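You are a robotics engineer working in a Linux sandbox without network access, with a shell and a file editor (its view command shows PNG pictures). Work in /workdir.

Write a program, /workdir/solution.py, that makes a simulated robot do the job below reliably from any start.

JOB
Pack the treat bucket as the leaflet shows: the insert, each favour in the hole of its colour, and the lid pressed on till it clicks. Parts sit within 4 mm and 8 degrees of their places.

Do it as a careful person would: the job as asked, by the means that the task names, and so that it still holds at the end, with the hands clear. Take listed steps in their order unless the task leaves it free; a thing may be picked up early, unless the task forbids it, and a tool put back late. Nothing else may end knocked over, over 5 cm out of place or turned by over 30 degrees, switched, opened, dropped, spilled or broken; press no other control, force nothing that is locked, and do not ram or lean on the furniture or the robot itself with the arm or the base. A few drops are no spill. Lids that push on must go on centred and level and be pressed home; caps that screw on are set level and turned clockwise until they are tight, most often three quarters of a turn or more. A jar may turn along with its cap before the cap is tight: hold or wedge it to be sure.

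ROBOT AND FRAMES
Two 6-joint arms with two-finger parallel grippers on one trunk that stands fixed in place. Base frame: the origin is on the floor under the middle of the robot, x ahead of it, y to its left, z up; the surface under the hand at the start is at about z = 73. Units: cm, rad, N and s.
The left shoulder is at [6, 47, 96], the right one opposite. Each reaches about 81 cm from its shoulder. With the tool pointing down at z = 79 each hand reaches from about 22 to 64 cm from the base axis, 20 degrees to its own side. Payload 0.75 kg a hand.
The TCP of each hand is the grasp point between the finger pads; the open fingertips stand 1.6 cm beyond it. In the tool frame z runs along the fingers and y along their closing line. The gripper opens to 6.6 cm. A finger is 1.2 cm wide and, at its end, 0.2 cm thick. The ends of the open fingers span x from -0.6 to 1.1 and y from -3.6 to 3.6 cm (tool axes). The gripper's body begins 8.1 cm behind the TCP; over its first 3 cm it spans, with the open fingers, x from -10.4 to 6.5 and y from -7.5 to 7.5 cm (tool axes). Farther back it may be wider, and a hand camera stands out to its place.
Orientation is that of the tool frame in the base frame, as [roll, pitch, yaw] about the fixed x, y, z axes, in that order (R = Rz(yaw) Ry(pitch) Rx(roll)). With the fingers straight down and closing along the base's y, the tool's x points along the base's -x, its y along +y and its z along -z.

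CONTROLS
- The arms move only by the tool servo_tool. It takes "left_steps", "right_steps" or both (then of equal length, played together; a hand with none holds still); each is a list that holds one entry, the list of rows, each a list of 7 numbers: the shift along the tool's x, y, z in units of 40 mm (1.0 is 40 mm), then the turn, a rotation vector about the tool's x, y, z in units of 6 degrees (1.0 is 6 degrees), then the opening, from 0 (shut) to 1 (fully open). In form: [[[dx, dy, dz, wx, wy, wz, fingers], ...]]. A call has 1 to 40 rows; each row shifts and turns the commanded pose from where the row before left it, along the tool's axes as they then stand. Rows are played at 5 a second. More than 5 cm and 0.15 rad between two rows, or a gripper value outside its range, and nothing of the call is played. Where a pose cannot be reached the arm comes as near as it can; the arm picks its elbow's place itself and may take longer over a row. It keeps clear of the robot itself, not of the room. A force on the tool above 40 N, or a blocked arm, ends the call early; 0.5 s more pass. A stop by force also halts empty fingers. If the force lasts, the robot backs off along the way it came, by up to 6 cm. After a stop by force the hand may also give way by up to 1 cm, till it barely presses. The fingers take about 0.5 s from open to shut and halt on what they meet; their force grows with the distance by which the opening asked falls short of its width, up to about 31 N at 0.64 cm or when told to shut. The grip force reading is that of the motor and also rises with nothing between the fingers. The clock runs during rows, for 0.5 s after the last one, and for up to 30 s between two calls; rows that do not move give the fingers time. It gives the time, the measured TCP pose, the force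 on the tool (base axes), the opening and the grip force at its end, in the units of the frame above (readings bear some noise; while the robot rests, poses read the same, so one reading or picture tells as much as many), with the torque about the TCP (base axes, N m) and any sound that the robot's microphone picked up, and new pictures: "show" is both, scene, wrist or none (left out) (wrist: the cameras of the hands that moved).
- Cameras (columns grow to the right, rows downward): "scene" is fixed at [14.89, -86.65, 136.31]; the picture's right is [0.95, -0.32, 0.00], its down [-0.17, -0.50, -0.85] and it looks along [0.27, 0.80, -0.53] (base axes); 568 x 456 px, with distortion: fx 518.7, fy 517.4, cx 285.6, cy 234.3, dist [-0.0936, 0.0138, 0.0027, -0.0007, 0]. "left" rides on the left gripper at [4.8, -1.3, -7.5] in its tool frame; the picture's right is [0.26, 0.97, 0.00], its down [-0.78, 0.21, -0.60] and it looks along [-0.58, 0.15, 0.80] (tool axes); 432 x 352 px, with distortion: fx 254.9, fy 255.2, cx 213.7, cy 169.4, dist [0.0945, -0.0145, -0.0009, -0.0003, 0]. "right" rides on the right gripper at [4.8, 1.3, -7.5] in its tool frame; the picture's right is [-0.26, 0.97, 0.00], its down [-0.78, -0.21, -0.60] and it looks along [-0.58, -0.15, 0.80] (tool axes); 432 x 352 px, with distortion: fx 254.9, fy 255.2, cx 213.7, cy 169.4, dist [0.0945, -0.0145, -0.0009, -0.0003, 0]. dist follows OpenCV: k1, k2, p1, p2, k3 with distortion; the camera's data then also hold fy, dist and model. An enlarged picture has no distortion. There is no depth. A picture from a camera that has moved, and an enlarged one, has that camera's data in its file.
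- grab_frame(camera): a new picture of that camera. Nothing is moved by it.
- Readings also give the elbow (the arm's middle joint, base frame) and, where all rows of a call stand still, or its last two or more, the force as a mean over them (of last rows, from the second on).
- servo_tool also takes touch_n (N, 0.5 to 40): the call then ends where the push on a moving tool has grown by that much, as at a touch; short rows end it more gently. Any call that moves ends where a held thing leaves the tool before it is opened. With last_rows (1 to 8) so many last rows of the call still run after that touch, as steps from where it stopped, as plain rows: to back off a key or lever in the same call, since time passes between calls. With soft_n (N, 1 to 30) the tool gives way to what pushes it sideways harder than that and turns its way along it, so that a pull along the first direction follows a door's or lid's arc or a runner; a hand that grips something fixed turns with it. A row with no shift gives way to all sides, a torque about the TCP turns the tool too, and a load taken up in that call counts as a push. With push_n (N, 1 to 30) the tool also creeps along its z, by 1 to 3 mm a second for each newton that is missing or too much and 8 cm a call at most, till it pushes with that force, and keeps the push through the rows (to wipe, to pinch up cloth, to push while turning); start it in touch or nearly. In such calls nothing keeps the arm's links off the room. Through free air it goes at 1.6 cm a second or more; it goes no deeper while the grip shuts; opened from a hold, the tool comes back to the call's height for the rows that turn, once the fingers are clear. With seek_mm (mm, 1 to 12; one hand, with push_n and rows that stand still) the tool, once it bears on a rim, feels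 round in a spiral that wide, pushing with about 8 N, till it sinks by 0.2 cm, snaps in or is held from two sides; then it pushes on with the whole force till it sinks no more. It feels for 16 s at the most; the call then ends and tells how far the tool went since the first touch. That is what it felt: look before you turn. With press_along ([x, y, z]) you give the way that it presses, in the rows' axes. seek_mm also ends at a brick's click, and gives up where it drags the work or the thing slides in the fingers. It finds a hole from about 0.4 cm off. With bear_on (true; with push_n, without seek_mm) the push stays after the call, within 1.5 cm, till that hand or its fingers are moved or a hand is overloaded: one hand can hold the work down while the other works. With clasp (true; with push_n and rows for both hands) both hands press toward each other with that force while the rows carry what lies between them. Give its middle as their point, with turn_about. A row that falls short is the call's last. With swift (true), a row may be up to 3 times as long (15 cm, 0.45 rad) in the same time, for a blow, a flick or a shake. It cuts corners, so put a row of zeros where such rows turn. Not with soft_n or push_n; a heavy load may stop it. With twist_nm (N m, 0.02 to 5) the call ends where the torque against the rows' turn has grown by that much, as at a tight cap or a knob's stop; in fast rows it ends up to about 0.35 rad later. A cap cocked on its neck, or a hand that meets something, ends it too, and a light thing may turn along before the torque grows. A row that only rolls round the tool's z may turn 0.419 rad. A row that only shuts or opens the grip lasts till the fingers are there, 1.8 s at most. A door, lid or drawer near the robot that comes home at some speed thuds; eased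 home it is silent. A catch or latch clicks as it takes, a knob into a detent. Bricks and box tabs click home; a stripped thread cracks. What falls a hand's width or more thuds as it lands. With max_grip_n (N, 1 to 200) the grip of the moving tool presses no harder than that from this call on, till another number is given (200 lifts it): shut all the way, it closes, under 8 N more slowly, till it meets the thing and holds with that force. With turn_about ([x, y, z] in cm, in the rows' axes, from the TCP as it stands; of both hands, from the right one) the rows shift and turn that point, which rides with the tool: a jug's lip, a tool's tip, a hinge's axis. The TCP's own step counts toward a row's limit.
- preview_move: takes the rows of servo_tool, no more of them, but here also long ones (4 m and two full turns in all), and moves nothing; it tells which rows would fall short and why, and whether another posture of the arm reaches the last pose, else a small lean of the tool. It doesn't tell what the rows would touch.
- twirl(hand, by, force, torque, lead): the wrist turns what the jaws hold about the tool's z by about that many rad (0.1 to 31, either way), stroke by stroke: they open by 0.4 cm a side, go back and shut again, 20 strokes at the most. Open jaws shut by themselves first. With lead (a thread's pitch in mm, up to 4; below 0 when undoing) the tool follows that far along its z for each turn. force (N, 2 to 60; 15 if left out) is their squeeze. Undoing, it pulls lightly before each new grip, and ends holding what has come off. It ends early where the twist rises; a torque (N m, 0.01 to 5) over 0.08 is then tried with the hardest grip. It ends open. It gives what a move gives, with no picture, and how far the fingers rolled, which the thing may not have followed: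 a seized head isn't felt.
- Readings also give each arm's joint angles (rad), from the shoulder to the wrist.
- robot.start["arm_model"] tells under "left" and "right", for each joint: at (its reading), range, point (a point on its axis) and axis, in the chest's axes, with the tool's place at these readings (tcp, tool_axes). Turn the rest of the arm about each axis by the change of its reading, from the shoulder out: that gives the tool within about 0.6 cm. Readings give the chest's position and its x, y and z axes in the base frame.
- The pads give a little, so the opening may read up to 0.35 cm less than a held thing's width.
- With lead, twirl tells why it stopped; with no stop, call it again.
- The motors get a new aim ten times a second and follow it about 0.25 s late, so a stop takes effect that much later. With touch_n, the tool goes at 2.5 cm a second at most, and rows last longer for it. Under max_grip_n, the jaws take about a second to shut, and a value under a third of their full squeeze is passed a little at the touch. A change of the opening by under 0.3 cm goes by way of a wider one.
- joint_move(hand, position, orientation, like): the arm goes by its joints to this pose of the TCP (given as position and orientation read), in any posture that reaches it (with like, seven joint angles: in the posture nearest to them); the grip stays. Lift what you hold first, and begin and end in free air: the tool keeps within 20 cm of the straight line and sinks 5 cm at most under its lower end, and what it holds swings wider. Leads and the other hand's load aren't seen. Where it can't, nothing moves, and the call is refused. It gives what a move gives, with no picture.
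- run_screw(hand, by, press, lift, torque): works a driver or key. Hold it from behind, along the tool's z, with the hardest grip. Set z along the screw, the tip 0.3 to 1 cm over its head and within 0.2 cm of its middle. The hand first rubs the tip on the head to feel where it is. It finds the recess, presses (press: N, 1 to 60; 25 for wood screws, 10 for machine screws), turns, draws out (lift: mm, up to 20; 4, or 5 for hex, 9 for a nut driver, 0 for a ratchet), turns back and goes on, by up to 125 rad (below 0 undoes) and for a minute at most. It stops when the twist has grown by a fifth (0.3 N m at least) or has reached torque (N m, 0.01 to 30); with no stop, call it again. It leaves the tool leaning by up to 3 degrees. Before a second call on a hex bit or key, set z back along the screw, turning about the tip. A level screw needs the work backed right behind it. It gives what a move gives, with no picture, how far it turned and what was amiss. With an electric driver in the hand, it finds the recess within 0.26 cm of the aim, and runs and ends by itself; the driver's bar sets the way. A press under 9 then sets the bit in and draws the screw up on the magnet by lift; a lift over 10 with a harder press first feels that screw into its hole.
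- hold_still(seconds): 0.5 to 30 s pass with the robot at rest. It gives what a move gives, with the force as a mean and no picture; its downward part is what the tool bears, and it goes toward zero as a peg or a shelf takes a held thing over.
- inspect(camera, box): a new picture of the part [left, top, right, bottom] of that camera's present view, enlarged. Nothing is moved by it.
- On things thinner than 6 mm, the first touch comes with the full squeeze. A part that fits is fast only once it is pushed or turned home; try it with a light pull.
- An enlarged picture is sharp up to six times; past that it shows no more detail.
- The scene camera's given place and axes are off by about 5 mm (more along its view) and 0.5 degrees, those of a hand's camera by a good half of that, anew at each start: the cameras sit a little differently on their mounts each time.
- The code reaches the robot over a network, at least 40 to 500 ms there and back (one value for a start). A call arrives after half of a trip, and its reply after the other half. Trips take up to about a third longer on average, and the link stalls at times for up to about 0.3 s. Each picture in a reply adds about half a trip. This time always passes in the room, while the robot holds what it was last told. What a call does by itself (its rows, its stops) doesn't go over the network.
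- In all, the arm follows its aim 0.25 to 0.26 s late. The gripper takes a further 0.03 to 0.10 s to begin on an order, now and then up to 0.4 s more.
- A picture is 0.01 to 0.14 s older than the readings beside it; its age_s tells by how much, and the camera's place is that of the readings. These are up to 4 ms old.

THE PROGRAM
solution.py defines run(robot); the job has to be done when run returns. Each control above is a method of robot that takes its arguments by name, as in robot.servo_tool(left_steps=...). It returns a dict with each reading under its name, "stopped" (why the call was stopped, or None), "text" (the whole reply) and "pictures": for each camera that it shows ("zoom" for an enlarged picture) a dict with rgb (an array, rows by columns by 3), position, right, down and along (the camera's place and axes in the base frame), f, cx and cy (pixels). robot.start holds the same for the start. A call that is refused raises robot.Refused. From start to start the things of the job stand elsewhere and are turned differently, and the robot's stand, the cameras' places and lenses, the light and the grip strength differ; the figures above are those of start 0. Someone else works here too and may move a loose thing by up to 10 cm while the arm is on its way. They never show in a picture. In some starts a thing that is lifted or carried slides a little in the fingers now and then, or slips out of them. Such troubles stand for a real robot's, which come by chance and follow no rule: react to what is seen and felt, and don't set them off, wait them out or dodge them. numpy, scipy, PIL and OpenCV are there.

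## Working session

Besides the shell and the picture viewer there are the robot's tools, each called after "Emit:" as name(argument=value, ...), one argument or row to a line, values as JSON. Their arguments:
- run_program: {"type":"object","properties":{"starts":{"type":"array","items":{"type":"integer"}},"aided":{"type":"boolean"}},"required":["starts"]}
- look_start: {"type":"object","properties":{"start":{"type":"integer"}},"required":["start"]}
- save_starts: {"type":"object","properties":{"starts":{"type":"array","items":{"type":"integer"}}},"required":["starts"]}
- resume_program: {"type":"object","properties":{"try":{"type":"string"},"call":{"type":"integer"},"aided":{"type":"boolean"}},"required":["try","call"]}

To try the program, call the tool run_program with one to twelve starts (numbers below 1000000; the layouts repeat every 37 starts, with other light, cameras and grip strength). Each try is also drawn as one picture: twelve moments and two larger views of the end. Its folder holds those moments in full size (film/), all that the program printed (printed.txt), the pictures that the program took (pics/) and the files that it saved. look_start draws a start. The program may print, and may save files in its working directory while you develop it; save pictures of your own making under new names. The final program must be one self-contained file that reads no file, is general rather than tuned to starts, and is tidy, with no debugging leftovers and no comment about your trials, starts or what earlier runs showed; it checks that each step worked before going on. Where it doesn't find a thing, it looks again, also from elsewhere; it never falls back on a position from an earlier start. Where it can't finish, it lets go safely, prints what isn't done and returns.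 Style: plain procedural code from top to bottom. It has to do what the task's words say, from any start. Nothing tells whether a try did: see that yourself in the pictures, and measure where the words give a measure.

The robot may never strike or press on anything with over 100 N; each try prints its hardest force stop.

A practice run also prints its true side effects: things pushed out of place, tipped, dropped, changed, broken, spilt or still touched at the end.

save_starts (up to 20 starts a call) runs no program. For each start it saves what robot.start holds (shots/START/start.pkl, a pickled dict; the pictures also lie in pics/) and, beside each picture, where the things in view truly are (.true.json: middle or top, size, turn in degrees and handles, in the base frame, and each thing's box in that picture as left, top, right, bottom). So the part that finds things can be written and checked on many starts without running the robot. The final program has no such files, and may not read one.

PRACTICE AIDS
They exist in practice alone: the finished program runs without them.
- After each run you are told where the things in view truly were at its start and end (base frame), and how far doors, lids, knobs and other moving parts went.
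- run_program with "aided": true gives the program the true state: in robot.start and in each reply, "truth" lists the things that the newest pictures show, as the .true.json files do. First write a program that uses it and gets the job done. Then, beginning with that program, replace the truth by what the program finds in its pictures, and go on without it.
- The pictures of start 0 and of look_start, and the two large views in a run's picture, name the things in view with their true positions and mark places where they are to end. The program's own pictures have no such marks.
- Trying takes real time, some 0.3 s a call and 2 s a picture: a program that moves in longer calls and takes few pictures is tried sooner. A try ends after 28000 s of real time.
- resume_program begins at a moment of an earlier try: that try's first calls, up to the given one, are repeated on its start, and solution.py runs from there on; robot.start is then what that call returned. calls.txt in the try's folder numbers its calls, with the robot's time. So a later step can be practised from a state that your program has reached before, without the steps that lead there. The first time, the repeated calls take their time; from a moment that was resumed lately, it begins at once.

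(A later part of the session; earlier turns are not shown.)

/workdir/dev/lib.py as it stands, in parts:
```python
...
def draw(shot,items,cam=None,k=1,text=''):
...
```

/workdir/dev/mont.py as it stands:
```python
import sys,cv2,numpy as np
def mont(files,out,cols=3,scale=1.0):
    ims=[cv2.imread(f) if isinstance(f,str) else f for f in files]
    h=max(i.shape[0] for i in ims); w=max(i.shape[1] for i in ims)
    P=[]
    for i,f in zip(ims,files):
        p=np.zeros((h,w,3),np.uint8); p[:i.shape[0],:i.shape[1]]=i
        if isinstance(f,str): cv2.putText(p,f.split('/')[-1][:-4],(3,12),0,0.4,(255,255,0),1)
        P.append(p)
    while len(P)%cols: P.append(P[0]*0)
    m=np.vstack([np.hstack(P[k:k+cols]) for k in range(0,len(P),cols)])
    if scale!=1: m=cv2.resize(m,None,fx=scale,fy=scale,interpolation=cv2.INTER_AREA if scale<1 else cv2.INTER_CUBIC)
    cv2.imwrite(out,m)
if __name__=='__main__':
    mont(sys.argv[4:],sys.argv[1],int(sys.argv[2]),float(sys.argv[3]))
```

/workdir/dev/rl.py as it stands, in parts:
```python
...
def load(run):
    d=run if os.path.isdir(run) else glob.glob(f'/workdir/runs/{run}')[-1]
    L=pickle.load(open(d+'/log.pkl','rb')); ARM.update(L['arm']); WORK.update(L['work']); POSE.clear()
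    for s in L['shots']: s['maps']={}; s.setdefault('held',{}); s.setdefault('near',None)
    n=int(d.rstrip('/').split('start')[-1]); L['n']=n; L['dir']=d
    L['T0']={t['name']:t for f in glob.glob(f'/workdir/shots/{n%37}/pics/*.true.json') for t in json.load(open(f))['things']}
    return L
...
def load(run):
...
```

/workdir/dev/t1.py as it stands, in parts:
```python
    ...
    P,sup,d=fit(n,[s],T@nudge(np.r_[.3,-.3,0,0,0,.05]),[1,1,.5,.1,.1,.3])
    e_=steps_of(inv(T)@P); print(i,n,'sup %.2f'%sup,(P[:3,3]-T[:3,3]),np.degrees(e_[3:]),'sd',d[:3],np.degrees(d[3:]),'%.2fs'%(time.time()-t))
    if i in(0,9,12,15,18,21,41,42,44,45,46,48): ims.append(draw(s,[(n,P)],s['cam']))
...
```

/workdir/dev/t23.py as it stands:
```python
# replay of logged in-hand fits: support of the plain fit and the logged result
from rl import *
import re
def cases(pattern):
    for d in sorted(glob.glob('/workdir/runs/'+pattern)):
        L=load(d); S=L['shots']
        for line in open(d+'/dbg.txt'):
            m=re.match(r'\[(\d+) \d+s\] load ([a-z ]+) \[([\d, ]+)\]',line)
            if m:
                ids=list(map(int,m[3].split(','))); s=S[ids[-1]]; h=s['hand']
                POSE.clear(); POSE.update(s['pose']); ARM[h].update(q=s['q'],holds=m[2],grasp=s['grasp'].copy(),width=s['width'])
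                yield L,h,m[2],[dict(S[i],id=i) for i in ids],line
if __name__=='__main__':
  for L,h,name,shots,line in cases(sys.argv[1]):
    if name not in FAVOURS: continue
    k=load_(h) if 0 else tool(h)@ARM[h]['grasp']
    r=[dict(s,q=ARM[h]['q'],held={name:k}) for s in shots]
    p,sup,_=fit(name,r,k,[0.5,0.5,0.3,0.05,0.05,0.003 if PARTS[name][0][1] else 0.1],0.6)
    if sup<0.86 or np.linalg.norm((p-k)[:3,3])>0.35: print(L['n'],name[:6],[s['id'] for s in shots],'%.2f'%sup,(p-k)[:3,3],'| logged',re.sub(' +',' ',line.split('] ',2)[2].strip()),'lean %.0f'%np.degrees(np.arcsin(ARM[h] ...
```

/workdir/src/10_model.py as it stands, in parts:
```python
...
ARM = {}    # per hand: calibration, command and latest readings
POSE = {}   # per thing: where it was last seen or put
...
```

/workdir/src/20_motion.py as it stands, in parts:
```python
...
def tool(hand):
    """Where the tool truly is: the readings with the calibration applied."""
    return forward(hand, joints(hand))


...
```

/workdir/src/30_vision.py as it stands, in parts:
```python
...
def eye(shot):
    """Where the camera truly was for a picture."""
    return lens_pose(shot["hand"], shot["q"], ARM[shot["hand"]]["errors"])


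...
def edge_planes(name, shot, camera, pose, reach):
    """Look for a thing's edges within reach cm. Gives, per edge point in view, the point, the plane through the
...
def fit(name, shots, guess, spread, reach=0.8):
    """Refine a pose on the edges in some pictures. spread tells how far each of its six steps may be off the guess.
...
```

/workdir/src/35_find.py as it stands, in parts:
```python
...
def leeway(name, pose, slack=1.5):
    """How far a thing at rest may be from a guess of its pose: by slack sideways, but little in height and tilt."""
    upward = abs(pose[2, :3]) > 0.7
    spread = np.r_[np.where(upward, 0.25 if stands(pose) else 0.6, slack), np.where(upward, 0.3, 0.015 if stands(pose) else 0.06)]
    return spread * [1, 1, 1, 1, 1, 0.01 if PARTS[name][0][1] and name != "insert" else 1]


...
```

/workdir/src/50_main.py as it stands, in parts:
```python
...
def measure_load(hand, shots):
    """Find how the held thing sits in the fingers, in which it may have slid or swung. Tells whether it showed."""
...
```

```bash
cd /workdir && cat src/50_main.py; cat dev/logwrap.py
```

```text
# ---------------------------------------------------------------- handling

def above(hand, pose, height):
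    return forward(hand, rise(hand, pose, np.array([height]))[0])


def load(hand):
    """Where the thing in a hand is."""
    return tool(hand) @ ARM[hand]["grasp"]


def holding(hand):
    """Whether the fingers still have their thing between them."""
    arm = ARM[hand]
    return abs(arm["width"] + 0.1 - grip_width(arm["holds"], inv(arm["grasp"]))) < 0.5


def shifted(before, after):
    """Whether two poses differ so much that a plan made for the one does not hold for the other."""
    return np.abs(steps_of(inv(before) @ after) / [1, 1, 1, 0.15, 0.15, 0.15]).max() > 1


def approach(hand, goal, height=np.inf):
    """Go high over a pose, see that nothing has been moved, and come down to a height over it.
    Tells whether all that went."""
    high = max(CLEAR_Z - carry(goal, lowest_point(hand)[None])[0, 2], 3.0)
    return (park(other_hand(hand)) and travel(hand, above(hand, goal, high)) and all_in_place(hand)
            and (height > high - 0.5 or travel(hand, above(hand, goal, height))))


def pick(hand, name, grip):
    """Grip a thing and lift it a little. Tells whether it is held; if not, what was seen of it is noted for a new plan."""
    arm, width, planned = ARM[hand], float(grip_width(name, grip)), POSE[name]
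    set_opening(hand, width + 1.6)
    if not examine(hand, name, inverse(hand, planned @ grip)):
        WORK["lost"] = POSE.pop(name)[:3, 3]
        return False
    if shifted(planned, POSE[name]) or not approach(hand, POSE[name] @ grip, 4.5):
        return False
    if not sight(name, [close_up(hand, name)], False) or shifted(planned, POSE[name]):
        return False
    goal = POSE[name] @ grip
    settle(hand, above(hand, goal, 4.0), 0.3)
    if not (glide(hand, goal, 0.7) and settle(hand, goal, 0.15)):
        dbg('approach failed', (tool(hand) - goal)[:3, 3])
        return False
    set_opening(hand, 0.0, 0.4)
    dbg('gripped', name, arm['width'], width, steps_of(inv(goal) @ tool(hand)))
    grasp = inv(tool(hand)) @ POSE[name]
    grasp[1, 3] = inv(grip)[1, 3]
    arm.update(holds=name, grasp=grasp)
    del POSE[name]
    if holding(hand):
        glide(hand, above(hand, tool(hand), 2.5), 0.5, False)
    return True


def let_go(hand):
    """Ease off, open the fingers gently and draw them up, clear of the thing."""
    arm = ARM[hand]
    play(hand, [chain(hand, arm["q"] + lag(hand, 0, arm["q"]))])
    POSE[arm["holds"]], arm["holds"] = load(hand), None
    set_opening(hand, arm["width"] + 1.0, 0.4)
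    glide(hand, above(hand, tool(hand), 5.0), 0.6)


def look_at_load(hand):
    return look(hand, carry(load(hand), skin(ARM[hand]["holds"])))


def measure_load(hand, shots):
    """Find how the held thing sits in the fingers, in which it may have slid or swung. Tells whether it showed."""
    arm, pads, known = ARM[hand], tool(hand), load(hand)
    name, pose, merit = arm["holds"], known, 0.0
    spread = [0.3, 0.3, 0.3, 0.03, 0.03, 0.003 if PARTS[name][0][1] and name != "insert" else 0.1]
    searches = [(0.25, 0.9, np.arange(-1, 7) * 0.3, np.arange(-2, 3) * 0.025), (0.6, 0.7, np.arange(4) * 0.6, np.arange(-5, 6) * 0.1),
                (0.2, 0.9, np.arange(-1, 2) * 0.2, np.arange(-1, 2) * 0.02)]
    for reach, enough, slides, swings in searches:
        grasp = inv(pads) @ pose
        for slide, swing in sorted(itertools.product(slides, swings), key=lambda slip: abs(slip[0]) + 12 * abs(slip[1])):
            if merit > enough:
                break
            guess = shift(z=-slide) @ pads @ turn("y", swing) @ grasp
            riding = [dict(shot, q=arm["q"], held={name: guess}) for shot in shots]     # it rides with the camera
            found, support, _ = fit(name, riding, guess, spread, reach)
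            support -= 0.1 * min(np.linalg.norm((found - known)[:2, 3]), 1.5)
            if support > merit:
                pose, merit = found, support
    dbg('load', name, [s['id'] for s in shots], (pose - known)[:3, 3], np.degrees(steps_of(inv(known) @ pose)[3:]), float(merit))
    if merit > 0.55:
        arm["grasp"] = inv(pads) @ pose
    return merit > 0.55


def off(hand, place):
    """How the held thing lies against a place: its shift in the base frame, and its turn."""
    return np.r_[(load(hand) - place)[:3, 3], steps_of(inv(place) @ load(hand))[3:]]


def hover(hand, place, height):
    """Bring the held thing to a height over a place, a centimetre at a time. Tells whether it followed."""
    goal, start = place @ inv(ARM[hand]["grasp"]), off(hand, place)[2]
    for level in np.linspace(start, height, int(max(start - height, 0)) + 2)[1:]:
        if not glide(hand, above(hand, goal, level), 0.7) or off(hand, place)[2] > level + 0.9:
            dbg('hover failed', float(level), off(hand, place)[:3])
            return False
    settle(hand, above(hand, goal, height), 0.2)
    return holding(hand)


def creep(hand, place, drop, steer=True):
    """Lower a held thing by drop cm and put right what it is off its place sideways. The wrist does that, as it has
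    the least friction. Tells whether the move ran."""
    change = inverse(hand, shift(z=-drop) @ tool(hand)) - joints(hand)
    if steer:
        trials = joints(hand) + change + np.vstack([np.zeros(6), 1e-4 * np.eye(6)[3:]])
        misses = steps_of(inv(place) @ forward(hand, trials) @ ARM[hand]["grasp"])[:, [0, 1, 5]]
        change[3:] -= np.clip(np.linalg.solve((misses[1:] - misses[0]).T / 1e-4, misses[0]), -0.02, 0.02)
    return inch(hand, change)


def lower(hand, place, depth, force, step, steer=True):
    """Creep straight down until the held thing is depth cm under a place, pushing by about force N at the most.
    Tells whether nothing was in its way."""
    slack, unhindered, free = 0.8, np.inf, True     # slack: how much farther to command without the thing following
    while off(hand, place)[2] > -depth:
        before = off(hand, place)[2]
        if not creep(hand, place, step, steer and free):
            return False
        gone, push = before - off(hand, place)[2], WORK["reply"][hand + "_wrist_force"][2]
        free = gone > 0.6 * step
        slack, unhindered = (0.6, min(unhindered, push)) if free else (slack - step + gone, unhindered)
        dbg('  creep', off(hand, place)[:3], np.degrees(off(hand, place)[3:]), slack, np.array(WORK['reply'][hand + '_wrist_force']))
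        if slack < 0 or (not free and push > unhindered + force):
            return False
    return True


def centre(hand, place):
    """Bring the held thing right over a place."""
    for _ in range(6):
        if np.abs(off(hand, place)[[0, 1, 5]] / [0.06, 0.06, 0.012]).max() < 1 or not creep(hand, place, 0.03):
            break
        dbg('  align', off(hand, place)[:3], np.degrees(off(hand, place)[3:]))


def land(hand, place, steer=True):
    """Lower the held thing until it stands. Tells whether it then is at the place."""
    if hover(hand, place, 0.7):
        lower(hand, place, 0.7, 4, 0.22, steer)
    dbg('landed', off(hand, place)[:3], np.degrees(off(hand, place)[3:]))
    return holding(hand) and abs(off(hand, place)[2]) < 0.6


def set_down(hand, place):
    """Put the held thing on the board. Tells whether it rests there."""
    if not (approach(hand, place @ inv(ARM[hand]["grasp"]), 3.0) and holding(hand)):
        return False
    measure_load(hand, [look_at_load(hand)])
    return land(hand, place, False)


def lower_insert(hand, place):
    """Lower the insert to the bucket's floor. Tells whether it got there."""
    return (approach(hand, place @ inv(ARM[hand]["grasp"])) and holding(hand)
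            and measure_load(hand, [look(hand)]) and land(hand, place))


def aim(hand, target, place, shots):
    """Measure the target of a held thing. Gives the place on the target as it now is, or None if the pictures ought
    to show the target and do not."""
    known = POSE[target]
    if sum(len(edge_planes(target, shot, eye(shot), known, 0.3)[2]) for shot in shots) < 40:
        dbg('aim: out of view', [s['id'] for s in shots])
        return place
    pose, support, doubt = fit(target, shots, known, leeway(target, known, 1.0), 0.8)
    dbg('aim', target, [s['id'] for s in shots], (pose - known)[:3, 3], np.degrees(steps_of(inv(known) @ pose)[3:]), float(support), doubt[:3])
    if support < 0.5:
        return None
    record(target, pose)
    return pose @ inv(known) @ place


def feel_for_hole(hand, mouth):
    """Try a favour in its hole, each time where the hole most likely is after the misses so far.
    Gives the place where it went in, or None."""
    spots = np.stack(mesh(*[np.linspace(-0.5, 0.5, 21)] * 2), 1)
    belief = np.exp(-np.sum(spots ** 2, 1) / 0.06)
    chances = np.exp(-np.sum((spots[:, None] - spots) ** 2, 2) / 0.025)
    for _ in range(6):
        spot = shift(*spots[np.argmax(chances @ belief)]) @ mouth
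        centre(hand, spot)
        if lower(hand, spot, 0.7, 6, 0.15):
            return spot
        belief *= 1 - 0.9 * np.exp(-np.sum((spots - off(hand, mouth)[:2]) ** 2, 1) / 0.025)
        dbg('BLOCKED', (spot - mouth)[:2, 3], off(hand, mouth)[:3], look(hand, carry(mouth, circle(3.0)))['id'])
        if not hover(hand, mouth, 0.7):
            break
    return None


def slot_favour(hand, place):
    """Put the held favour into its hole. Tells whether it got to the bottom."""
    mouth = place @ shift(z=DISC_HEIGHT - INSERT_FLOOR)
    if not (approach(hand, mouth @ inv(ARM[hand]["grasp"])) and holding(hand)):
        return False
    shots, top = [], tool(hand) @ shift(1.5 * max(lowest_point(hand)[0], 0))
    for side in (2.5, -2.5):      # seen against its own ring, its foot would not show
        glide(hand, top @ shift(y=side))
        shots.append(look_at_load(hand))
    mouth = aim(hand, "insert", mouth, [look(hand)])
    if mouth is None or not (measure_load(hand, shots) and travel(hand, above(hand, mouth @ inv(ARM[hand]["grasp"]), 3.0))):
        return False
    mouth = aim(hand, "insert", mouth, [look(hand)])
    if mouth is None or not hover(hand, mouth, 0.9):
        return False
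    mouth = aim(hand, "insert", mouth, [look(hand), look(hand, carry(mouth, circle(3.0)))])
    entry = None if mouth is None else feel_for_hole(hand, mouth)
    return entry is not None and land(hand, entry @ shift(z=INSERT_FLOOR - DISC_HEIGHT))


def press_lid(hand, place):
    """Set the lid on the bucket and press it home. Tells whether it clicked."""
    if not (approach(hand, place @ inv(ARM[hand]["grasp"])) and holding(hand)):
        return False
    for height in (2.0, 1.2):
        shots = [look(hand)]
        place = aim(hand, "bucket", place, shots)
        if place is None or not (measure_load(hand, shots) and hover(hand, place, height)):
            return False
    centre(hand, place)
    WORK["clicked"] = False
    lower(hand, place, 0.6, 5, 0.15)
    for force in (15, 22, 30):
        play(hand, [ARM[hand]["command"]] * 8, push_n=force, press_along=(-tool(hand)[2, :3]).tolist())
        ARM[hand].update(command=read_pose(WORK["reply"], hand), adrift=True)
        dbg('press', force, off(hand, place)[:3], np.degrees(off(hand, place)[3:]), WORK['reply'].get('heard'))
        if WORK["clicked"]:
            break
    return WORK["clicked"]


def put(hand, place, final):
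    """Put the held thing at a place; if that fails, at its final place or on the board as things then are.
    Tells whether it was put at its final place."""
    arm = ARM[hand]
    name = arm["holds"]
    for attempt in range(8):
        if not holding(hand):
            dbg('DROPPED', name, arm['width'], load(hand)[:3, 3])
            WORK["lost"], arm["holds"] = load(hand)[:3, 3], None
            return False
        if attempt:
            final = final and attempt < 4 and check("bucket")
            place = best_way(hand, name, inv(arm["grasp"])[None], [0], *(final_places if final else resting_places)(name))[2]
        method = dict(insert=lower_insert, lid=press_lid).get(name, slot_favour) if final else set_down
        if place is not None and method(hand, place):
            let_go(hand)
            return final
        dbg('PUT FAILED', ARM[hand]['width'])
    lower(hand, load(hand), load(hand)[2, 3] - BOARD_Z + 0.5, 4, 0.4, False)
    let_go(hand)
    return False


def at_its_place(name):
    """Whether a thing is where it is to be packed."""
    places, middle = final_places(name)[0], shift(z=PARTS[name][-1][0][2] / 2)
    misses = steps_of(inv(places @ middle) @ POSE[name] @ middle)
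    miss = misses[np.argmin(np.linalg.norm(misses[:, 3:], axis=1))]
    dbg('at its place', name, miss[:3], np.degrees(miss[3:]))
    return np.linalg.norm(miss[:3]) < 0.8 and np.linalg.norm(miss[3:5]) < 0.12


def pack(name):
    """Take a thing to its place, by way of the board if need be. Tells whether it was seen there."""
    reluctance = 5
    for _ in range(10):
        if name not in POSE and not find_again(name, WORK["lost"]):
            return False
        cost, hand, grip, place, final = choose(name, reluctance)
        dbg('CHOOSE', name, float(cost), hand, final, None if hand is None else (place[:3, 3], round(float(np.degrees(np.arctan2(-grip[2, 0], -grip[2, 2]))))))
        if hand is None:
            return False
        if pick(hand, name, grip):
            reluctance += 5
            if put(hand, place, final) and (sight(name, [close_up(hand, name)], False) or check(name)) and at_its_place(name):
                return True
    return False


def calibrate_arms():
    """Find the insert and calibrate both arms on it. Tells whether that worked."""
    for aside in (0.0, 0.2, -0.2, 0.0):
        shots, sightings = survey("right", aside) + survey("left", aside), []
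        poses = (locate("insert", [shot]) for shot in shots[::-1])
        POSE["insert"] = next((pose for pose in poses if pose is not None), None)
        if POSE["insert"] is not None and all(calibrate_on_insert(hand, sightings) for hand in HANDS):
            return True
        del POSE["insert"]
    return False


def find_things():
    """Tells whether all things were found."""
    shots = survey("right") + survey("left")
    for name in ["holder", "bucket", "lid", *FAVOURS]:
        pose = locate(name, shots)
        if pose is not None:
            POSE[name] = pose
        elif not find_again(name, POSE["insert"][:3, 3]):
            return False
    return check("bucket")


def pack_all():
    """Pack in the leaflet's order; a favour that cannot be packed yet is tried again after the others."""
    for names in (["insert"], list(FAVOURS), ["lid"]):
        for name in names * 2:
            if name not in WORK["packed"] and pack(name):
                WORK["packed"].append(name)
        if not set(names) <= set(WORK["packed"]):
            return


def run(robot):
    set_up(robot)
    if calibrate_arms() and find_things():
        pack_all()
    for hand in HANDS:
        park(hand)
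    missing = [name for name in ["insert", *FAVOURS, "lid"] if name not in WORK["packed"]]
    if missing:
        print("Not packed:", ", ".join(missing))


# ======== development only ========
import pickle as _pk, time as _tm, traceback as _tb
_LOG = dict(shots=[], events=[], calls=[])
_OUT = []
def dbg(*a):
    np.set_printoptions(precision=2, suppress=True, linewidth=220)
    _OUT.append('[%d %.0fs] ' % (len(_LOG['calls']), _LOG.get('t', 0)) + ' '.join(('%.2f' % x if isinstance(x, float) else str(x)) for x in a))
class _Robot:
    def __init__(s, r): s._r = r; s.start = r.start; s.Refused = r.Refused
    def __getattr__(s, n):
        f = getattr(s._r, n)
        def g(**k):
            r = f(**k)
            _LOG['t'] = r.get('time', _LOG.get('t', 0))
            _LOG['calls'].append((n, k, {a: b for a, b in r.items() if a not in ('pictures',)}))
            if r.get('truth'): _LOG['truth'] = {t['name']: t for t in r['truth']}
            if r.get('stopped'): dbg('STOPPED', r['stopped'])
            for key in r:
                if 'out of reach' in key: dbg('REACH', key[:5], r[key])
                if 'sound' in key or 'hear' in key: dbg('SOUND', key, r[key])
            return r
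        return g
_look = look
def look(*a, **k):
    s = _look(*a, **k)
    _LOG['shots'].append(dict({a: b for a, b in s.items() if a != 'maps'}, eye=eye(s), call=len(_LOG['calls']), truth=_LOG.get('truth'),
        pose={a: b.copy() for a, b in POSE.items()}, holds=ARM[s['hand']]['holds'], grasp=ARM[s['hand']]['grasp']))
    s['id'] = len(_LOG['shots']) - 1
    return s
_run = run
def run(robot):
    try:
        _run(_Robot(robot))
    except Exception:
        dbg(_tb.format_exc()); print(_tb.format_exc()[-600:])
    finally:
        open('dbg.txt', 'w').write('\n'.join(_OUT) + '\n')
        _LOG['arm'] = ARM; _LOG['start'] = {k: v for k, v in robot.start.items()}; _LOG['work'] = {k: v for k, v in WORK.items() if k != 'robot'}
        _pk.dump(_LOG, open('log.pkl', 'wb'))
```

```bash
cd /workdir && grep -h "press " runs/015_*/dbg.txt | cut -c1-150; cat dev/an.sh; cat dev/d.sh; ls runs/015_start1
```

```text
[604 803s] press 15 [ 0.06  0.12 -0.01] [-0.   -0.58  0.16] snap
[522 892s] press 15 [ 0.13  0.08 -0.15] [ 0.1  -0.56 -0.23] None
[523 895s] press 22 [ 0.26  0.12 -0.22] [ 0.08 -1.08 -0.2 ] snap
[630 879s] press 15 [0.05 0.13 0.14] [ 0.45 -0.71  0.17] None
[631 881s] press 22 [0.05 0.14 0.07] [ 0.41 -1.17  0.09] snap
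[678 919s] press 15 [0.14 0.12 0.05] [-0.24 -1.33 -0.27] snap
[639 970s] press 15 [0.06 0.09 0.11] [ 0.33 -0.47  0.19] None
[640 972s] press 22 [0.07 0.13 0.02] [ 0.44 -0.85  0.21] snap
[580 942s] press 15 [ 0.11  0.06 -0.06] [ 0.01 -0.92  0.17] snap
[612 1057s] press 15 [0.12 0.07 0.12] [-0.58 -0.91  0.09] snap
[617 818s] press 15 [ 0.18  0.07 -0.16] [0.78 0.38 0.01] snap
[754 1261s] press 15 [0.12 0.17 0.37] [-0.12 -0.84 -0.27] None
[755 1263s] press 22 [0.22 0.19 0.37] [-0.12 -1.25 -0.16] None
[756 1266s] press 30 [0.32 0.29 0.37] [-0.11 -2.05  0.06] None
[783 1313s] press 15 [0.08 0.22 0.02] [-0.19 -0.87  0.23] snap
[689 997s] press 15 [0.13 0.09 0.33] [ 0.18 -0.67  0.18] None
[690 999s] press 22 [0.28 0.24 0.34] [ 0.47 -1.66  0.26] None
[691 1002s] press 30 [0.67 0.48 0.32] [ 0.84 -3.17  0.32] None
[757 1095s] press 15 [0.09 0.25 0.35] [ 0.27 -1.26  0.59] None
[758 1097s] press 22 [0.17 0.36 0.34] [ 0.38 -2.01  0.78] None
[759 1099s] press 30 [0.34 0.58 0.28] [ 0.51 -3.18  1.29] None
[817 1185s] press 15 [0.41 0.32 0.24] [ 0.77 -1.98  0.72] None
[818 1187s] press 22 [0.49 0.58 0.17] [ 1.01 -3.17  0.83] None
[819 1190s] press 30 [ 0.44  0.97 -0.37] [ 1.29 -3.92  0.91] snap
[575 1001s] press 15 [ 0.13  0.12 -0.05] [ 0.2  -0.91  0.03] snap
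[564 730s] press 15 [ 0.11  0.   -0.01] [-0.38 -0.66  0.23] snap
#!/bin/bash
# an.sh RUNPREFIX : the irregular events of each try
for d in /workdir/runs/$1_start*; do echo "== $(basename $d) $(grep -c CHOOSE $d/dbg.txt) chooses, $(tail -1 $d/dbg.txt | cut -d']' -f1)] $(cat $d/printed.txt | head -2)"
grep "BLOCKED\|FAILED\|MOVED\|DROPPED\|${2:-press}\|failed\|STOPPED\|REACH\|NO ROUTE\|out of view\|Error\|inf \|thud" $d/dbg.txt | sed 's/array(//; s/  */ /g; s/\[ /[/g' | cut -c1-120 | head -${3:-14}; done
#!/bin/bash
# d.sh RUN [pattern to start from] : the log without the routine lines
grep -v "calib\|locate\|creep\|align\|at grip" /workdir/runs/$1/dbg.txt | sed -n "/${2:-.}/,\$p" | sed 's/array(//; s/  */ /g' | cut -c1-${4:-170} | head -${3:-60}
calls.txt
dbg.txt
film
film.png
log.pkl
pics
printed.txt
solution.py
```

```bash
cd /workdir && for d in runs/015_start*; do echo "$(basename $d): $(sed -n '/CHOOSE lid/,$p' $d/dbg.txt | grep -c 'out of view') oov"; done; dev/d.sh 015_start20 "CHOOSE lid" 40 150
```

```text
015_start1: 2 oov
015_start10: 0 oov
015_start12: 2 oov
015_start13: 1 oov
015_start15: 2 oov
015_start16: 2 oov
015_start18: 2 oov
015_start19: 2 oov
015_start20: 4 oov
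015_start23: 6 oov
015_start4: 2 oov
015_start7: 1 oov
[723 1216s] CHOOSE lid 1.80 right True ([ 40.91, -11.17, 87.6 ]), 0)
[726 1222s] sight right lid [184] [ 0.01 0.06 -0.12] [-1.42 0.3 -0. ] [0.84]
[729 1225s] watch [185] 0.97
[731 1229s] sight right lid [187] [0.01 0.09 0.32] [ 0.31 0.25 -0. ] [0.76]
[736 1238s] gripped lid 2.06 2.05 [ 0.14 0.04 -0.13 -0. 0. -0.01]
[740 1244s] watch [188] 0.72
[741 1244s] aim: out of view [190]
[741 1244s] load lid [190] [-0.25 -0.13 0.1 ] [ 0.62 0.38 -0. ] 0.87
[744 1248s] aim: out of view [191]
[744 1248s] load lid [191] [-0.01 -0.01 0.01] [ 0.07 -0.01 0.02] 0.88
[754 1261s] press 15 [0.12 0.17 0.37] [-0.12 -0.84 -0.27] None
[755 1263s] press 22 [0.22 0.19 0.37] [-0.12 -1.25 -0.16] None
[756 1266s] press 30 [0.32 0.29 0.37] [-0.11 -2.05 0.06] None
[756 1266s] PUT FAILED 2.06
[759 1275s] sight left bucket [192] [ 0.01 0.39 -0.09] [0.04 0.18 0. ] [1.01]
[761 1279s] sight left insert [193] [0.27 0.02 0.12] [ 0.17 -0.24 -0.78] [0.73 0.72 0.14 0.13 0.12 0.11]
[766 1292s] watch [194] 0.68
[767 1292s] aim: out of view [196]
[767 1292s] load lid [196] [-0.09 -0.05 -0.07] [1.47 4.05 0.05] 0.87
[769 1295s] aim: out of view [197]
[769 1295s] load lid [197] [ 0. 0. -0.] [-0.09 -0.04 -0. ] 0.85
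[783 1313s] SOUND heard snap
[783 1313s] press 15 [0.08 0.22 0.02] [-0.19 -0.87 0.23] snap
[787 1318s] sight right lid [198] [-0.01 -0.24 -0.29] [ 0.01 1. -0. ] [0.66]
[787 1318s] at its place lid [ 0.06 -0.03 -0.27] [-0.3 0.07 0.39]
```

```bash
cd /workdir && cat dev/t25.py; sed -n 1,30p dev/v.py
```

```text
from t23 import *
import lib,rl
last=[]; lib.dbg=lambda *a: last.append(a); ims=[]; T=0
for L,h,name,shots,line in cases(sys.argv[1]):
    t=time.time(); measure_load(h,shots); T=max(T,time.time()-t); a=last[-1]
    old=np.array(re.search(r'\] \[([^\]]+)\] \[',line.split('load')[1])[1].split(),float)
    if a[5]<0.85 and name!='lid' or abs(old-a[3]).max()>0.12:
        print(L['n'],name[:6],a[2],a[3],a[4].round(1),'%.2f'%a[5],'| old',old,line.split()[-1])
        if len(shots)>1 or a[5]<0.8: ims.append(draw(dict(shots[0],q=ARM[h]['q']),[(name,tool(h)@ARM[h]['grasp'])],text='%d:%d %.2f'%(L['n'],a[2][0],a[5])))
print('longest',T); mont(ims[:9],'/workdir/out/a.png',3)
# python dev/v.py RUN id id ... : shots with the poses believed when they were taken (or after, with +)
from rl import *
def items(s): return [(k,v) for k,v in {**s['pose'],**s['held']}.items()]
if __name__=='__main__':
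    ims=[]
    for a in sys.argv[1:]:
        if 'start' in a: L=load(a); S=L['shots']; continue
        i=int(a.strip('+r')); s=S[i]
        it=[] if a.endswith('r') else items(S[min(i+1,len(S)-1)]) if a.endswith('+') else items(s)
        ims.append(draw(s,it,cam=s['eye'],text='%d:%s %s'%(L['n'],a,s['hand'])))
    mont(ims,'/workdir/out/a.png',min(len(ims),3 if len(ims) in (3,5,6,9) else 4 if len(ims)>4 else 2))
```

```bash
cd /workdir/dev && cat rl.py t23.py lib.py | head -90; cat t26.py
```

```text
from lib import *
import lib
QUIET=[True]
def dbg(*a):
    if not QUIET[0]: print(*a)
lib.dbg=dbg
def load(run):
    d=run if os.path.isdir(run) else glob.glob(f'/workdir/runs/{run}')[-1]
    L=pickle.load(open(d+'/log.pkl','rb')); ARM.update(L['arm']); WORK.update(L['work']); POSE.clear()
    for s in L['shots']: s['maps']={}; s.setdefault('held',{}); s.setdefault('near',None)
    n=int(d.rstrip('/').split('start')[-1]); L['n']=n; L['dir']=d
    L['T0']={t['name']:t for f in glob.glob(f'/workdir/shots/{n%37}/pics/*.true.json') for t in json.load(open(f))['things']}
    return L
def err(n,P,T):
    if P is None: return 'NONE'
    h=PARTS[n][0][0][2]/2 if n in FAVOURS else 0; c=np.array([[0,0,h]])
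    e=(carry(P,c)-carry(T,c))[0]; a=np.degrees(angle_between(P[:3,2],T[:3,2])); y=''
    if n=='insert' or not PARTS[n][0][1]:
        m=360 if n=='insert' else 90 if 'jelly' in n else 180; y=' y%.0f'%((np.degrees(steps_of(inv(T)@P)[5])+m/2)%m-m/2)
    return '%.1f/%.1f t%.0f%s'%(np.hypot(*e[:2]),e[2],a,y)
_load=load
def load(run):
    L=_load(run)
    for t in L['start'].get('truth') or []: L['T0'][t['name']]=t
    b=L['T0']['bucket kit board']
    if 'favour holder' not in L['T0']:
        c=(shift(*b['centre'])@turn('z',np.radians(b['yaw']+90))@shift(2.5,27.15))[:3,3]
        L['T0']['favour holder']=dict(b,centre=c,foot_top_z=[73.9,75.1])
    return L
# replay of logged in-hand fits: support of the plain fit and the logged result
from rl import *
import re
def cases(pattern):
    for d in sorted(glob.glob('/workdir/runs/'+pattern)):
        L=load(d); S=L['shots']
        for line in open(d+'/dbg.txt'):
            m=re.match(r'\[(\d+) \d+s\] load ([a-z ]+) \[([\d, ]+)\]',line)
            if m:
                ids=list(map(int,m[3].split(','))); s=S[ids[-1]]; h=s['hand']
                POSE.clear(); POSE.update(s['pose']); ARM[h].update(q=s['q'],holds=m[2],grasp=s['grasp'].copy(),width=s['width'])
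                yield L,h,m[2],[dict(S[i],id=i) for i in ids],line
if __name__=='__main__':
  for L,h,name,shots,line in cases(sys.argv[1]):
    if name not in FAVOURS: continue
    k=load_(h) if 0 else tool(h)@ARM[h]['grasp']
    r=[dict(s,q=ARM[h]['q'],held={name:k}) for s in shots]
    p,sup,_=fit(name,r,k,[0.5,0.5,0.3,0.05,0.05,0.003 if PARTS[name][0][1] else 0.1],0.6)
    if sup<0.86 or np.linalg.norm((p-k)[:3,3])>0.35: print(L['n'],name[:6],[s['id'] for s in shots],'%.2f'%sup,(p-k)[:3,3],'| logged',re.sub(' +',' ',line.split('] ',2)[2].strip()),'lean %.0f'%np.degrees(np.arcsin(ARM[h]['grasp'][0,3]/9.5)))
import glob,pickle,sys,os,json,time
sys.path.insert(0,'/workdir/dev')
from mont import mont
for f in sorted(glob.glob('/workdir/src/*.py')): exec(compile(open(f).read(),f,'exec'),globals())
np.set_printoptions(precision=2,suppress=True,linewidth=220)
TN={'insert':'card insert','lid':'bucket lid','bucket':'treat bucket','holder':'favour holder'}
def true_pose(T,name):
    t=T[TN.get(name,name)]; yaw=np.radians(t['yaw']+90)
    if t['tilt']>45:
        return shift(*t['centre'])@turn('z',yaw)@turn('y',np.pi/2)@shift(z=-PARTS[name][0][0][2]/2)
    return shift(t['centre'][0],t['centre'][1],t['foot_top_z'][0])@turn('z',yaw)
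def draw(shot,items,cam=None,k=1,text=''):
    im=cv2.resize(shot['rgb'][...,::-1],None,fx=k,fy=k,interpolation=cv2.INTER_CUBIC); cam=eye(shot) if cam is None else cam
    m=cv2.resize((layer(shot,'open')*255).astype(np.uint8),None,fx=k,fy=k)
    cv2.drawContours(im,cv2.findContours((m<128).astype(np.uint8),cv2.RETR_LIST,cv2.CHAIN_APPROX_NONE)[0],-1,(0,140,255),1)
    for name,pose in items:
        if name not in PARTS: continue
        tc=inv(cam)@pose
        for col,P,w,o in outline(name,inv(tc)[:3,3]):
            for u in pixels(shot,carry(tc,P)):
                if abs(u).max()<5000: cv2.circle(im,tuple(((u+0.5)*k*8-4).astype(int)),8,(255,0,255) if col!='purple' else (0,255,255),-1,cv2.LINE_AA,3)
    if text: cv2.putText(im,text,(3,14),0,0.45,(0,0,0),3); cv2.putText(im,text,(3,14),0,0.45,(255,255,255),1)
    return im
import re,glob,sys,numpy as np
np.set_printoptions(precision=2,suppress=True,linewidth=200)
ok=[];bad=[];steps=[]
for d in sorted(glob.glob('/workdir/runs/'+sys.argv[1])):
    seq=[];name=None;act=False
    for l in open(d+'/dbg.txt'):
        if 'CHOOSE' in l: name=l.split('CHOOSE ')[1][:5]; act=False
        if 'aim insert' in l or 'aim: out' in l and name[:3]!='lid': act=True; seq=[]
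        m=re.search(r'(creep|align) \[([^\]]+)\] \[([^\]]+)\]',l)
        if m and act:
            v=np.array(m[2].split()+m[3].split(),float)
            if seq and m[1]=='creep' and v[2]>0.1: steps.append(v[:3]-seq[-1][:3])
            seq.append(v)
            if v[2]<-0.45:
                e=next(i for i,x in enumerate(seq) if x[2]<0.0); ok.append((name,seq[max(e-1,0)],seq[e])); act=False
        if 'BLOCKED' in l and seq:
            z=seq[-1][2]; e=next(i for i,x in enumerate(seq) if x[2]<z+0.08); bad.append((d[-2:],name,seq[e])); seq=[]
r=np.array([[np.hypot(*a[:2]),np.hypot(*b[:2])] for _,a,b in ok]); print(len(ok),'entered: offset before/after',np.percentile(r,[25,50,75,90,100],axis=0).T)
for b in bad: print(b)
s=np.array(steps); print('step z',np.percentile(s[:,2],[5,25,50,75,95]),'xy jump',np.percentile(np.hypot(s[:,0],s[:,1]),[25,50,75,90,99]))
```

```bash
cd /workdir/dev && cat > t28.py <<'E'
# replay of the bucket's measurement under the held lid
from t23 import *
ims=[]
for L,h,name,shots,line in cases(sys.argv[1]):
    if name!='lid' or 'bucket' not in POSE: continue
    s=shots[0]; k=POSE['bucket']
    n=len(edge_planes('bucket',s,eye(s),k,0.3)[2])
    if s['held']['lid'][2,3]<88: continue
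    p,sup,d=fit('bucket',shots,k,leeway('bucket',k,1.0),0.8)
    measure_load(h,shots); lid=tool(h)@ARM[h]['grasp']
    T=s['truth']; tr=np.array(T['bucket lid']['centre'][:2])-T['treat bucket']['centre'][:2]
    e0=(lid-k)[:2,3]-tr; e1=(lid-p)[:2,3]-tr
    print(L['n'],s['id'],'h%.1f'%(lid[2,3]-87.6),'n',n,'sup %.2f'%(sup*max(n,40)/max(n,1)),'d',d[:3],'move',(p-k)[:3,3],'err old %.2f new %.2f'%(np.hypot(*e0),np.hypot(*e1)))
    if L['n'] in (20,23): ims.append(draw(s,[('bucket',p),('lid',lid)],text='%d:%d'%(L['n'],s['id'])))
mont(ims[:6],'/workdir/out/a.png',3)
E
export OMP_NUM_THREADS=1; python t28.py '015_*'
```

```text
1 148 h3.3 n 38 sup 0.95 d [0.1  0.09 0.02] move [ 0.06  0.04 -0.01] err old 0.05 new 0.12
1 149 h2.2 n 32 sup 0.78 d [0.1  0.09 0.02] move [0.02 0.04 0.01] err old 0.12 new 0.10
10 134 h3.3 n 43 sup 0.91 d [0.09 0.09 0.02] move [-0.05  0.   -0.03] err old 0.03 new 0.04
10 135 h2.0 n 40 sup 0.82 d [0.08 0.09 0.02] move [ 0.   -0.    0.06] err old 0.13 new 0.13
12 158 h3.3 n 37 sup 1.00 d [0.1  0.08 0.02] move [ 0.02  0.02 -0.14] err old 0.18 new 0.18
12 159 h1.8 n 31 sup 1.00 d [0.1  0.08 0.02] move [ 0.02  0.04 -0.08] err old 0.09 new 0.11
13 168 h3.4 n 41 sup 0.95 d [0.1  0.11 0.02] move [-0.38 -0.21 -0.15] err old 0.19 new 0.30
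13 169 h2.0 n 38 sup 0.79 d [0.08 0.09 0.02] move [-0.03  0.02  0.03] err old 0.38 new 0.38
15 170 h3.5 n 37 sup 0.95 d [0.09 0.09 0.02] move [ 0.03  0.04 -0.04] err old 0.18 new 0.19
15 171 h2.0 n 24 sup 1.00 d [0.09 0.08 0.04] move [-0.33 -0.21  0.04] err old 0.09 new 0.36
16 143 h3.3 n 36 sup 0.97 d [0.1  0.09 0.02] move [-0.   -0.07 -0.01] err old 0.09 new 0.07
16 144 h1.9 n 31 sup 0.87 d [0.1  0.09 0.03] move [-0.24 -0.24 -0.  ] err old 0.04 new 0.31
18 144 h3.2 n 39 sup 0.74 d [0.11 0.1  0.02] move [-0.08 -0.04  0.02] err old 0.23 new 0.15
18 145 h2.0 n 37 sup 0.81 d [0.09 0.09 0.02] move [-0.1  -0.02  0.05] err old 0.20 new 0.11
19 150 h3.6 n 37 sup 1.03 d [0.11 0.09 0.02] move [-0.   -0.2  -0.31] err old 0.22 new 0.32
19 151 h1.9 n 32 sup 0.97 d [0.09 0.08 0.02] move [ 0.07 -0.01 -0.12] err old 0.14 new 0.10
20 190 h3.3 n 39 sup 0.83 d [0.1  0.09 0.02] move [-0.24  0.05 -0.2 ] err old 0.36 new 0.11
20 191 h1.9 n 31 sup 0.90 d [0.08 0.08 0.03] move [-0.2   0.11 -0.17] err old 0.30 new 0.08
20 196 h2.9 n 39 sup 0.77 d [0.1  0.09 0.02] move [-0.17 -0.2  -0.1 ] err old 0.34 new 0.18
20 197 h2.1 n 32 sup 0.69 d [0.08 0.09 0.03] move [-0.4  -0.34 -0.12] err old 0.14 new 0.46
23 186 h3.5 n 39 sup 0.87 d [0.1  0.09 0.03] move [-0.49 -0.24 -0.11] err old 0.23 new 0.44
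23 187 h2.1 n 34 sup 0.82 d [0.09 0.09 0.02] move [-0.29 -0.26 -0.01] err old 0.21 new 0.19
23 201 h2.9 n 39 sup 0.85 d [0.09 0.1  0.03] move [-0.25  0.29  0.08] err old 0.78 new 0.56
23 202 h1.9 n 38 sup 0.87 d [0.08 0.09 0.02] move [-0.21  0.31  0.14] err old 0.80 new 0.57
23 216 h2.3 n 39 sup 0.85 d [0.09 0.09 0.03] move [-0.23  0.22  0.03] err old 0.67 new 0.56
23 217 h1.9 n 39 sup 0.87 d [0.08 0.09 0.02] move [-0.24  0.26  0.05] err old 0.81 new 0.64
4 142 h3.3 n 36 sup 0.86 d [0.1  0.11 0.03] move [-0.29 -0.11 -0.17] err old 0.08 new 0.36
4 143 h2.1 n 28 sup 0.93 d [0.09 0.1  0.03] move [-0.24 -0.12 -0.05] err old 0.19 new 0.46
7 145 h3.5 n 42 sup 0.93 d [0.09 0.08 0.02] move [ 0.04  0.02 -0.02] err old 0.17 new 0.17
7 146 h1.9 n 34 sup 0.74 d [0.09 0.1  0.03] move [-0.13 -0.23 -0.13] err old 0.14 new 0.25
```

View /workdir/out/a.png

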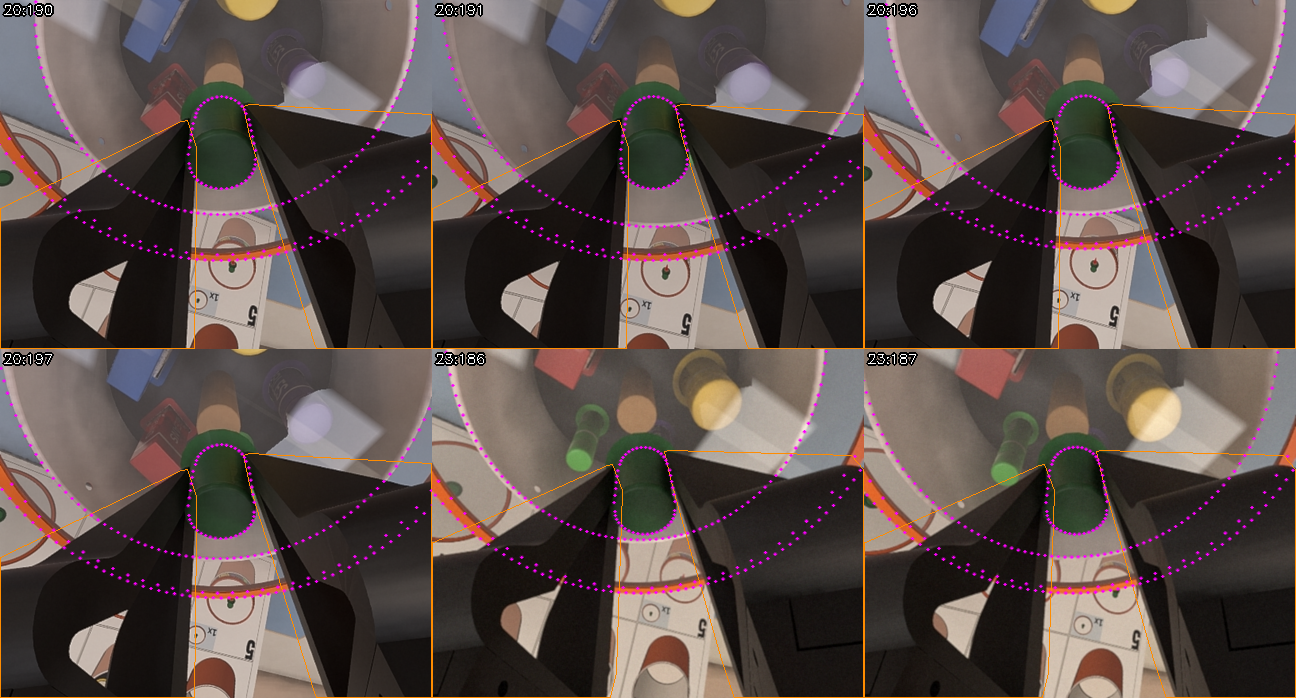

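```bash
cd /workdir/dev && cat > t29.py <<'E'
# true lid-against-bucket offsets round each press
from rl import *
for d in sorted(glob.glob('/workdir/runs/'+sys.argv[1])):
    L=load(d); C=L['calls']
    for i,(n,k,r) in enumerate(C):
        if 'push_n' in k:
            def rel(r):
                T={t['name']:t for t in r.get('truth') or []}
                if 'bucket lid' not in T or 'treat bucket' not in T: return 'none'
                a,b=T['bucket lid'],T['treat bucket']
                return '%s z%.2f tilt %.1f b%s'%(np.array(a['centre'][:2])-b['centre'][:2],a['centre'][2],a['tilt'],np.array(b['centre'][:2]))
            print(L['n'],i,k['push_n'],'before',rel(C[i-1][2]) if 'push_n' not in C[i-1][1] else '-','| after',rel(r),r.get('heard'))
E
python t29.py '015_*'
```

```text
1 603 15 before [0.1 0.1] z89.50 tilt 0.0 b[ 39.1 -12. ] | after [0. 0.] z89.40 tilt 0.0 b[ 39.2 -11.9] snap
10 521 15 before [0. 0.] z89.50 tilt 0.0 b[ 40.5 -25. ] | after [0.1 0.1] z89.50 tilt 0.0 b[ 40.5 -25. ] None
10 522 22 before - | after [0.1 0. ] z89.40 tilt 0.0 b[ 40.6 -24.9] snap
12 629 15 before [0.1 0. ] z89.50 tilt 0.0 b[ 37.8 -13.2] | after [0. 0.] z89.50 tilt 0.0 b[ 37.9 -13.2] None
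12 630 22 before - | after [0.  0.1] z89.40 tilt 0.0 b[ 37.9 -13.2] snap
13 677 15 before [0. 0.] z89.50 tilt 0.0 b[ 47.6 -16.5] | after [0. 0.] z89.40 tilt 0.0 b[ 47.6 -16.5] snap
15 638 15 before [0.1 0. ] z89.50 tilt 0.0 b[ 36.3 -16.8] | after [0. 0.] z89.50 tilt 0.0 b[ 36.4 -16.8] None
15 639 22 before - | after [0. 0.] z89.40 tilt 0.0 b[ 36.4 -16.8] snap
16 579 15 before [0.  0.1] z89.50 tilt 0.0 b[ 37.3 -17.7] | after [0. 0.] z89.40 tilt 0.0 b[ 37.4 -17.6] snap
18 611 15 before [0. 0.] z89.50 tilt 1.0 b[ 39.7 -13.8] | after [0.  0.1] z89.40 tilt 0.0 b[ 39.7 -13.8] snap
19 616 15 before [0. 0.] z89.50 tilt 0.0 b[ 48.2 -11.7] | after [0. 0.] z89.40 tilt 0.0 b[ 48.3 -11.7] snap
20 753 15 before [0.3 0. ] z89.90 tilt 2.0 b[ 40.5 -11.4] | after [ 0.4 -0.1] z89.80 tilt 3.0 b[ 40.5 -11.3] None
20 754 22 before - | after [0.4 0. ] z89.80 tilt 3.0 b[ 40.6 -11.3] None
20 755 30 before - | after [ 0.4 -0.1] z89.80 tilt 3.0 b[ 40.6 -11.2] None
20 782 15 before [0.  0.1] z89.70 tilt 2.0 b[ 40.7 -11.2] | after [0.  0.1] z89.50 tilt 1.0 b[ 40.8 -11.1] snap
23 688 15 before [0.2 0.2] z89.80 tilt 3.0 b[ 48.3 -10.3] | after [0.2 0.3] z89.80 tilt 3.0 b[ 48.3 -10.3] None
23 689 22 before - | after [0.3 0.3] z89.80 tilt 3.0 b[ 48.4 -10.2] None
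23 690 30 before - | after [0.6 0.5] z89.80 tilt 3.0 b[ 48.4 -10.2] None
23 756 15 before [ 0.  -0.6] z89.90 tilt 2.0 b[48.3 -9.1] | after [ 0.  -0.5] z89.80 tilt 3.0 b[48.3 -9.1] None
23 757 22 before - | after [-0.1 -0.4] z89.80 tilt 3.0 b[48.4 -9.1] None
23 758 30 before - | after [ 0.1 -0.3] z89.80 tilt 3.0 b[48.4 -9. ] None
23 816 15 before [ 0.1 -0.6] z89.90 tilt 3.0 b[48.4 -9. ] | after [ 0.2 -0.5] z89.80 tilt 3.0 b[48.4 -9. ] None
23 817 22 before - | after [ 0.1 -0.3] z89.80 tilt 3.0 b[48.5 -9. ] None
23 818 30 before - | after [0. 0.] z89.40 tilt 0.0 b[48.5 -8.9] snap
4 574 15 before [0. 0.] z89.50 tilt 0.0 b[ 45.8 -19.5] | after [0. 0.] z89.40 tilt 0.0 b[ 45.8 -19.5] snap
7 563 15 before [0.1 0.1] z89.50 tilt 1.0 b[ 38.9 -17.9] | after [0. 0.] z89.40 tilt 0.0 b[ 39.  -17.9] snap
```

```bash
cd /workdir && ls dev old; grep -l "resume\|log.pkl" dev/*.py | head; for f in dev/res*.py; do echo "## $f"; cat $f; done 2>/dev/null | head -40; sed -n '672,692p' runs/015_start23/calls.txt | cut -c1-140
```

```text
dev:
an.sh
base0.py
d.sh
err1.py
err2.py
exp1.py
exp2.py
exp3.py
exp4.py
exp5.py
exp6.py
fake.py
fit1.py
grip.py
lib.py
logwrap.py
mont.py
moves.py
ov.py
recal.py
rl.py
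t1.py
t10.py
t11.py
t12.py
t13.py
t14.py
t15.py
t16.py
t17.py
t18.py
t19.py
t2.py
t20.py
t21.py
t22.py
t23.py
t24.py
t25.py
t26.py
t27.py
t28.py
t29.py
t3.py
t4.py
t5.py
t6.py
t7.py
t8.py
t9.py
tab.py
unwrap.py
v.py
w.py

old:
src_012
src_014
dev/exp1.py
dev/exp2.py
dev/fit1.py
dev/grip.py
dev/logwrap.py
dev/rl.py
## dev/res*.py
672 980.9 s inspect
673 982.2 s servo_tool
674 983.0 s servo_tool
675 983.4 s inspect
676 984.8 s servo_tool
677 985.6 s servo_tool
678 986.5 s servo_tool
679 987.3 s servo_tool
680 988.1 s servo_tool
681 988.9 s servo_tool
682 989.7 s servo_tool
683 990.6 s servo_tool
684 991.4 s servo_tool
685 992.3 s servo_tool
686 993.1 s servo_tool
687 993.9 s servo_tool
688 994.8 s servo_tool
689 997.0 s servo_tool
690 999.3 s servo_tool
691 1001.5 s servo_tool
692 1006.3 s servo_tool
```

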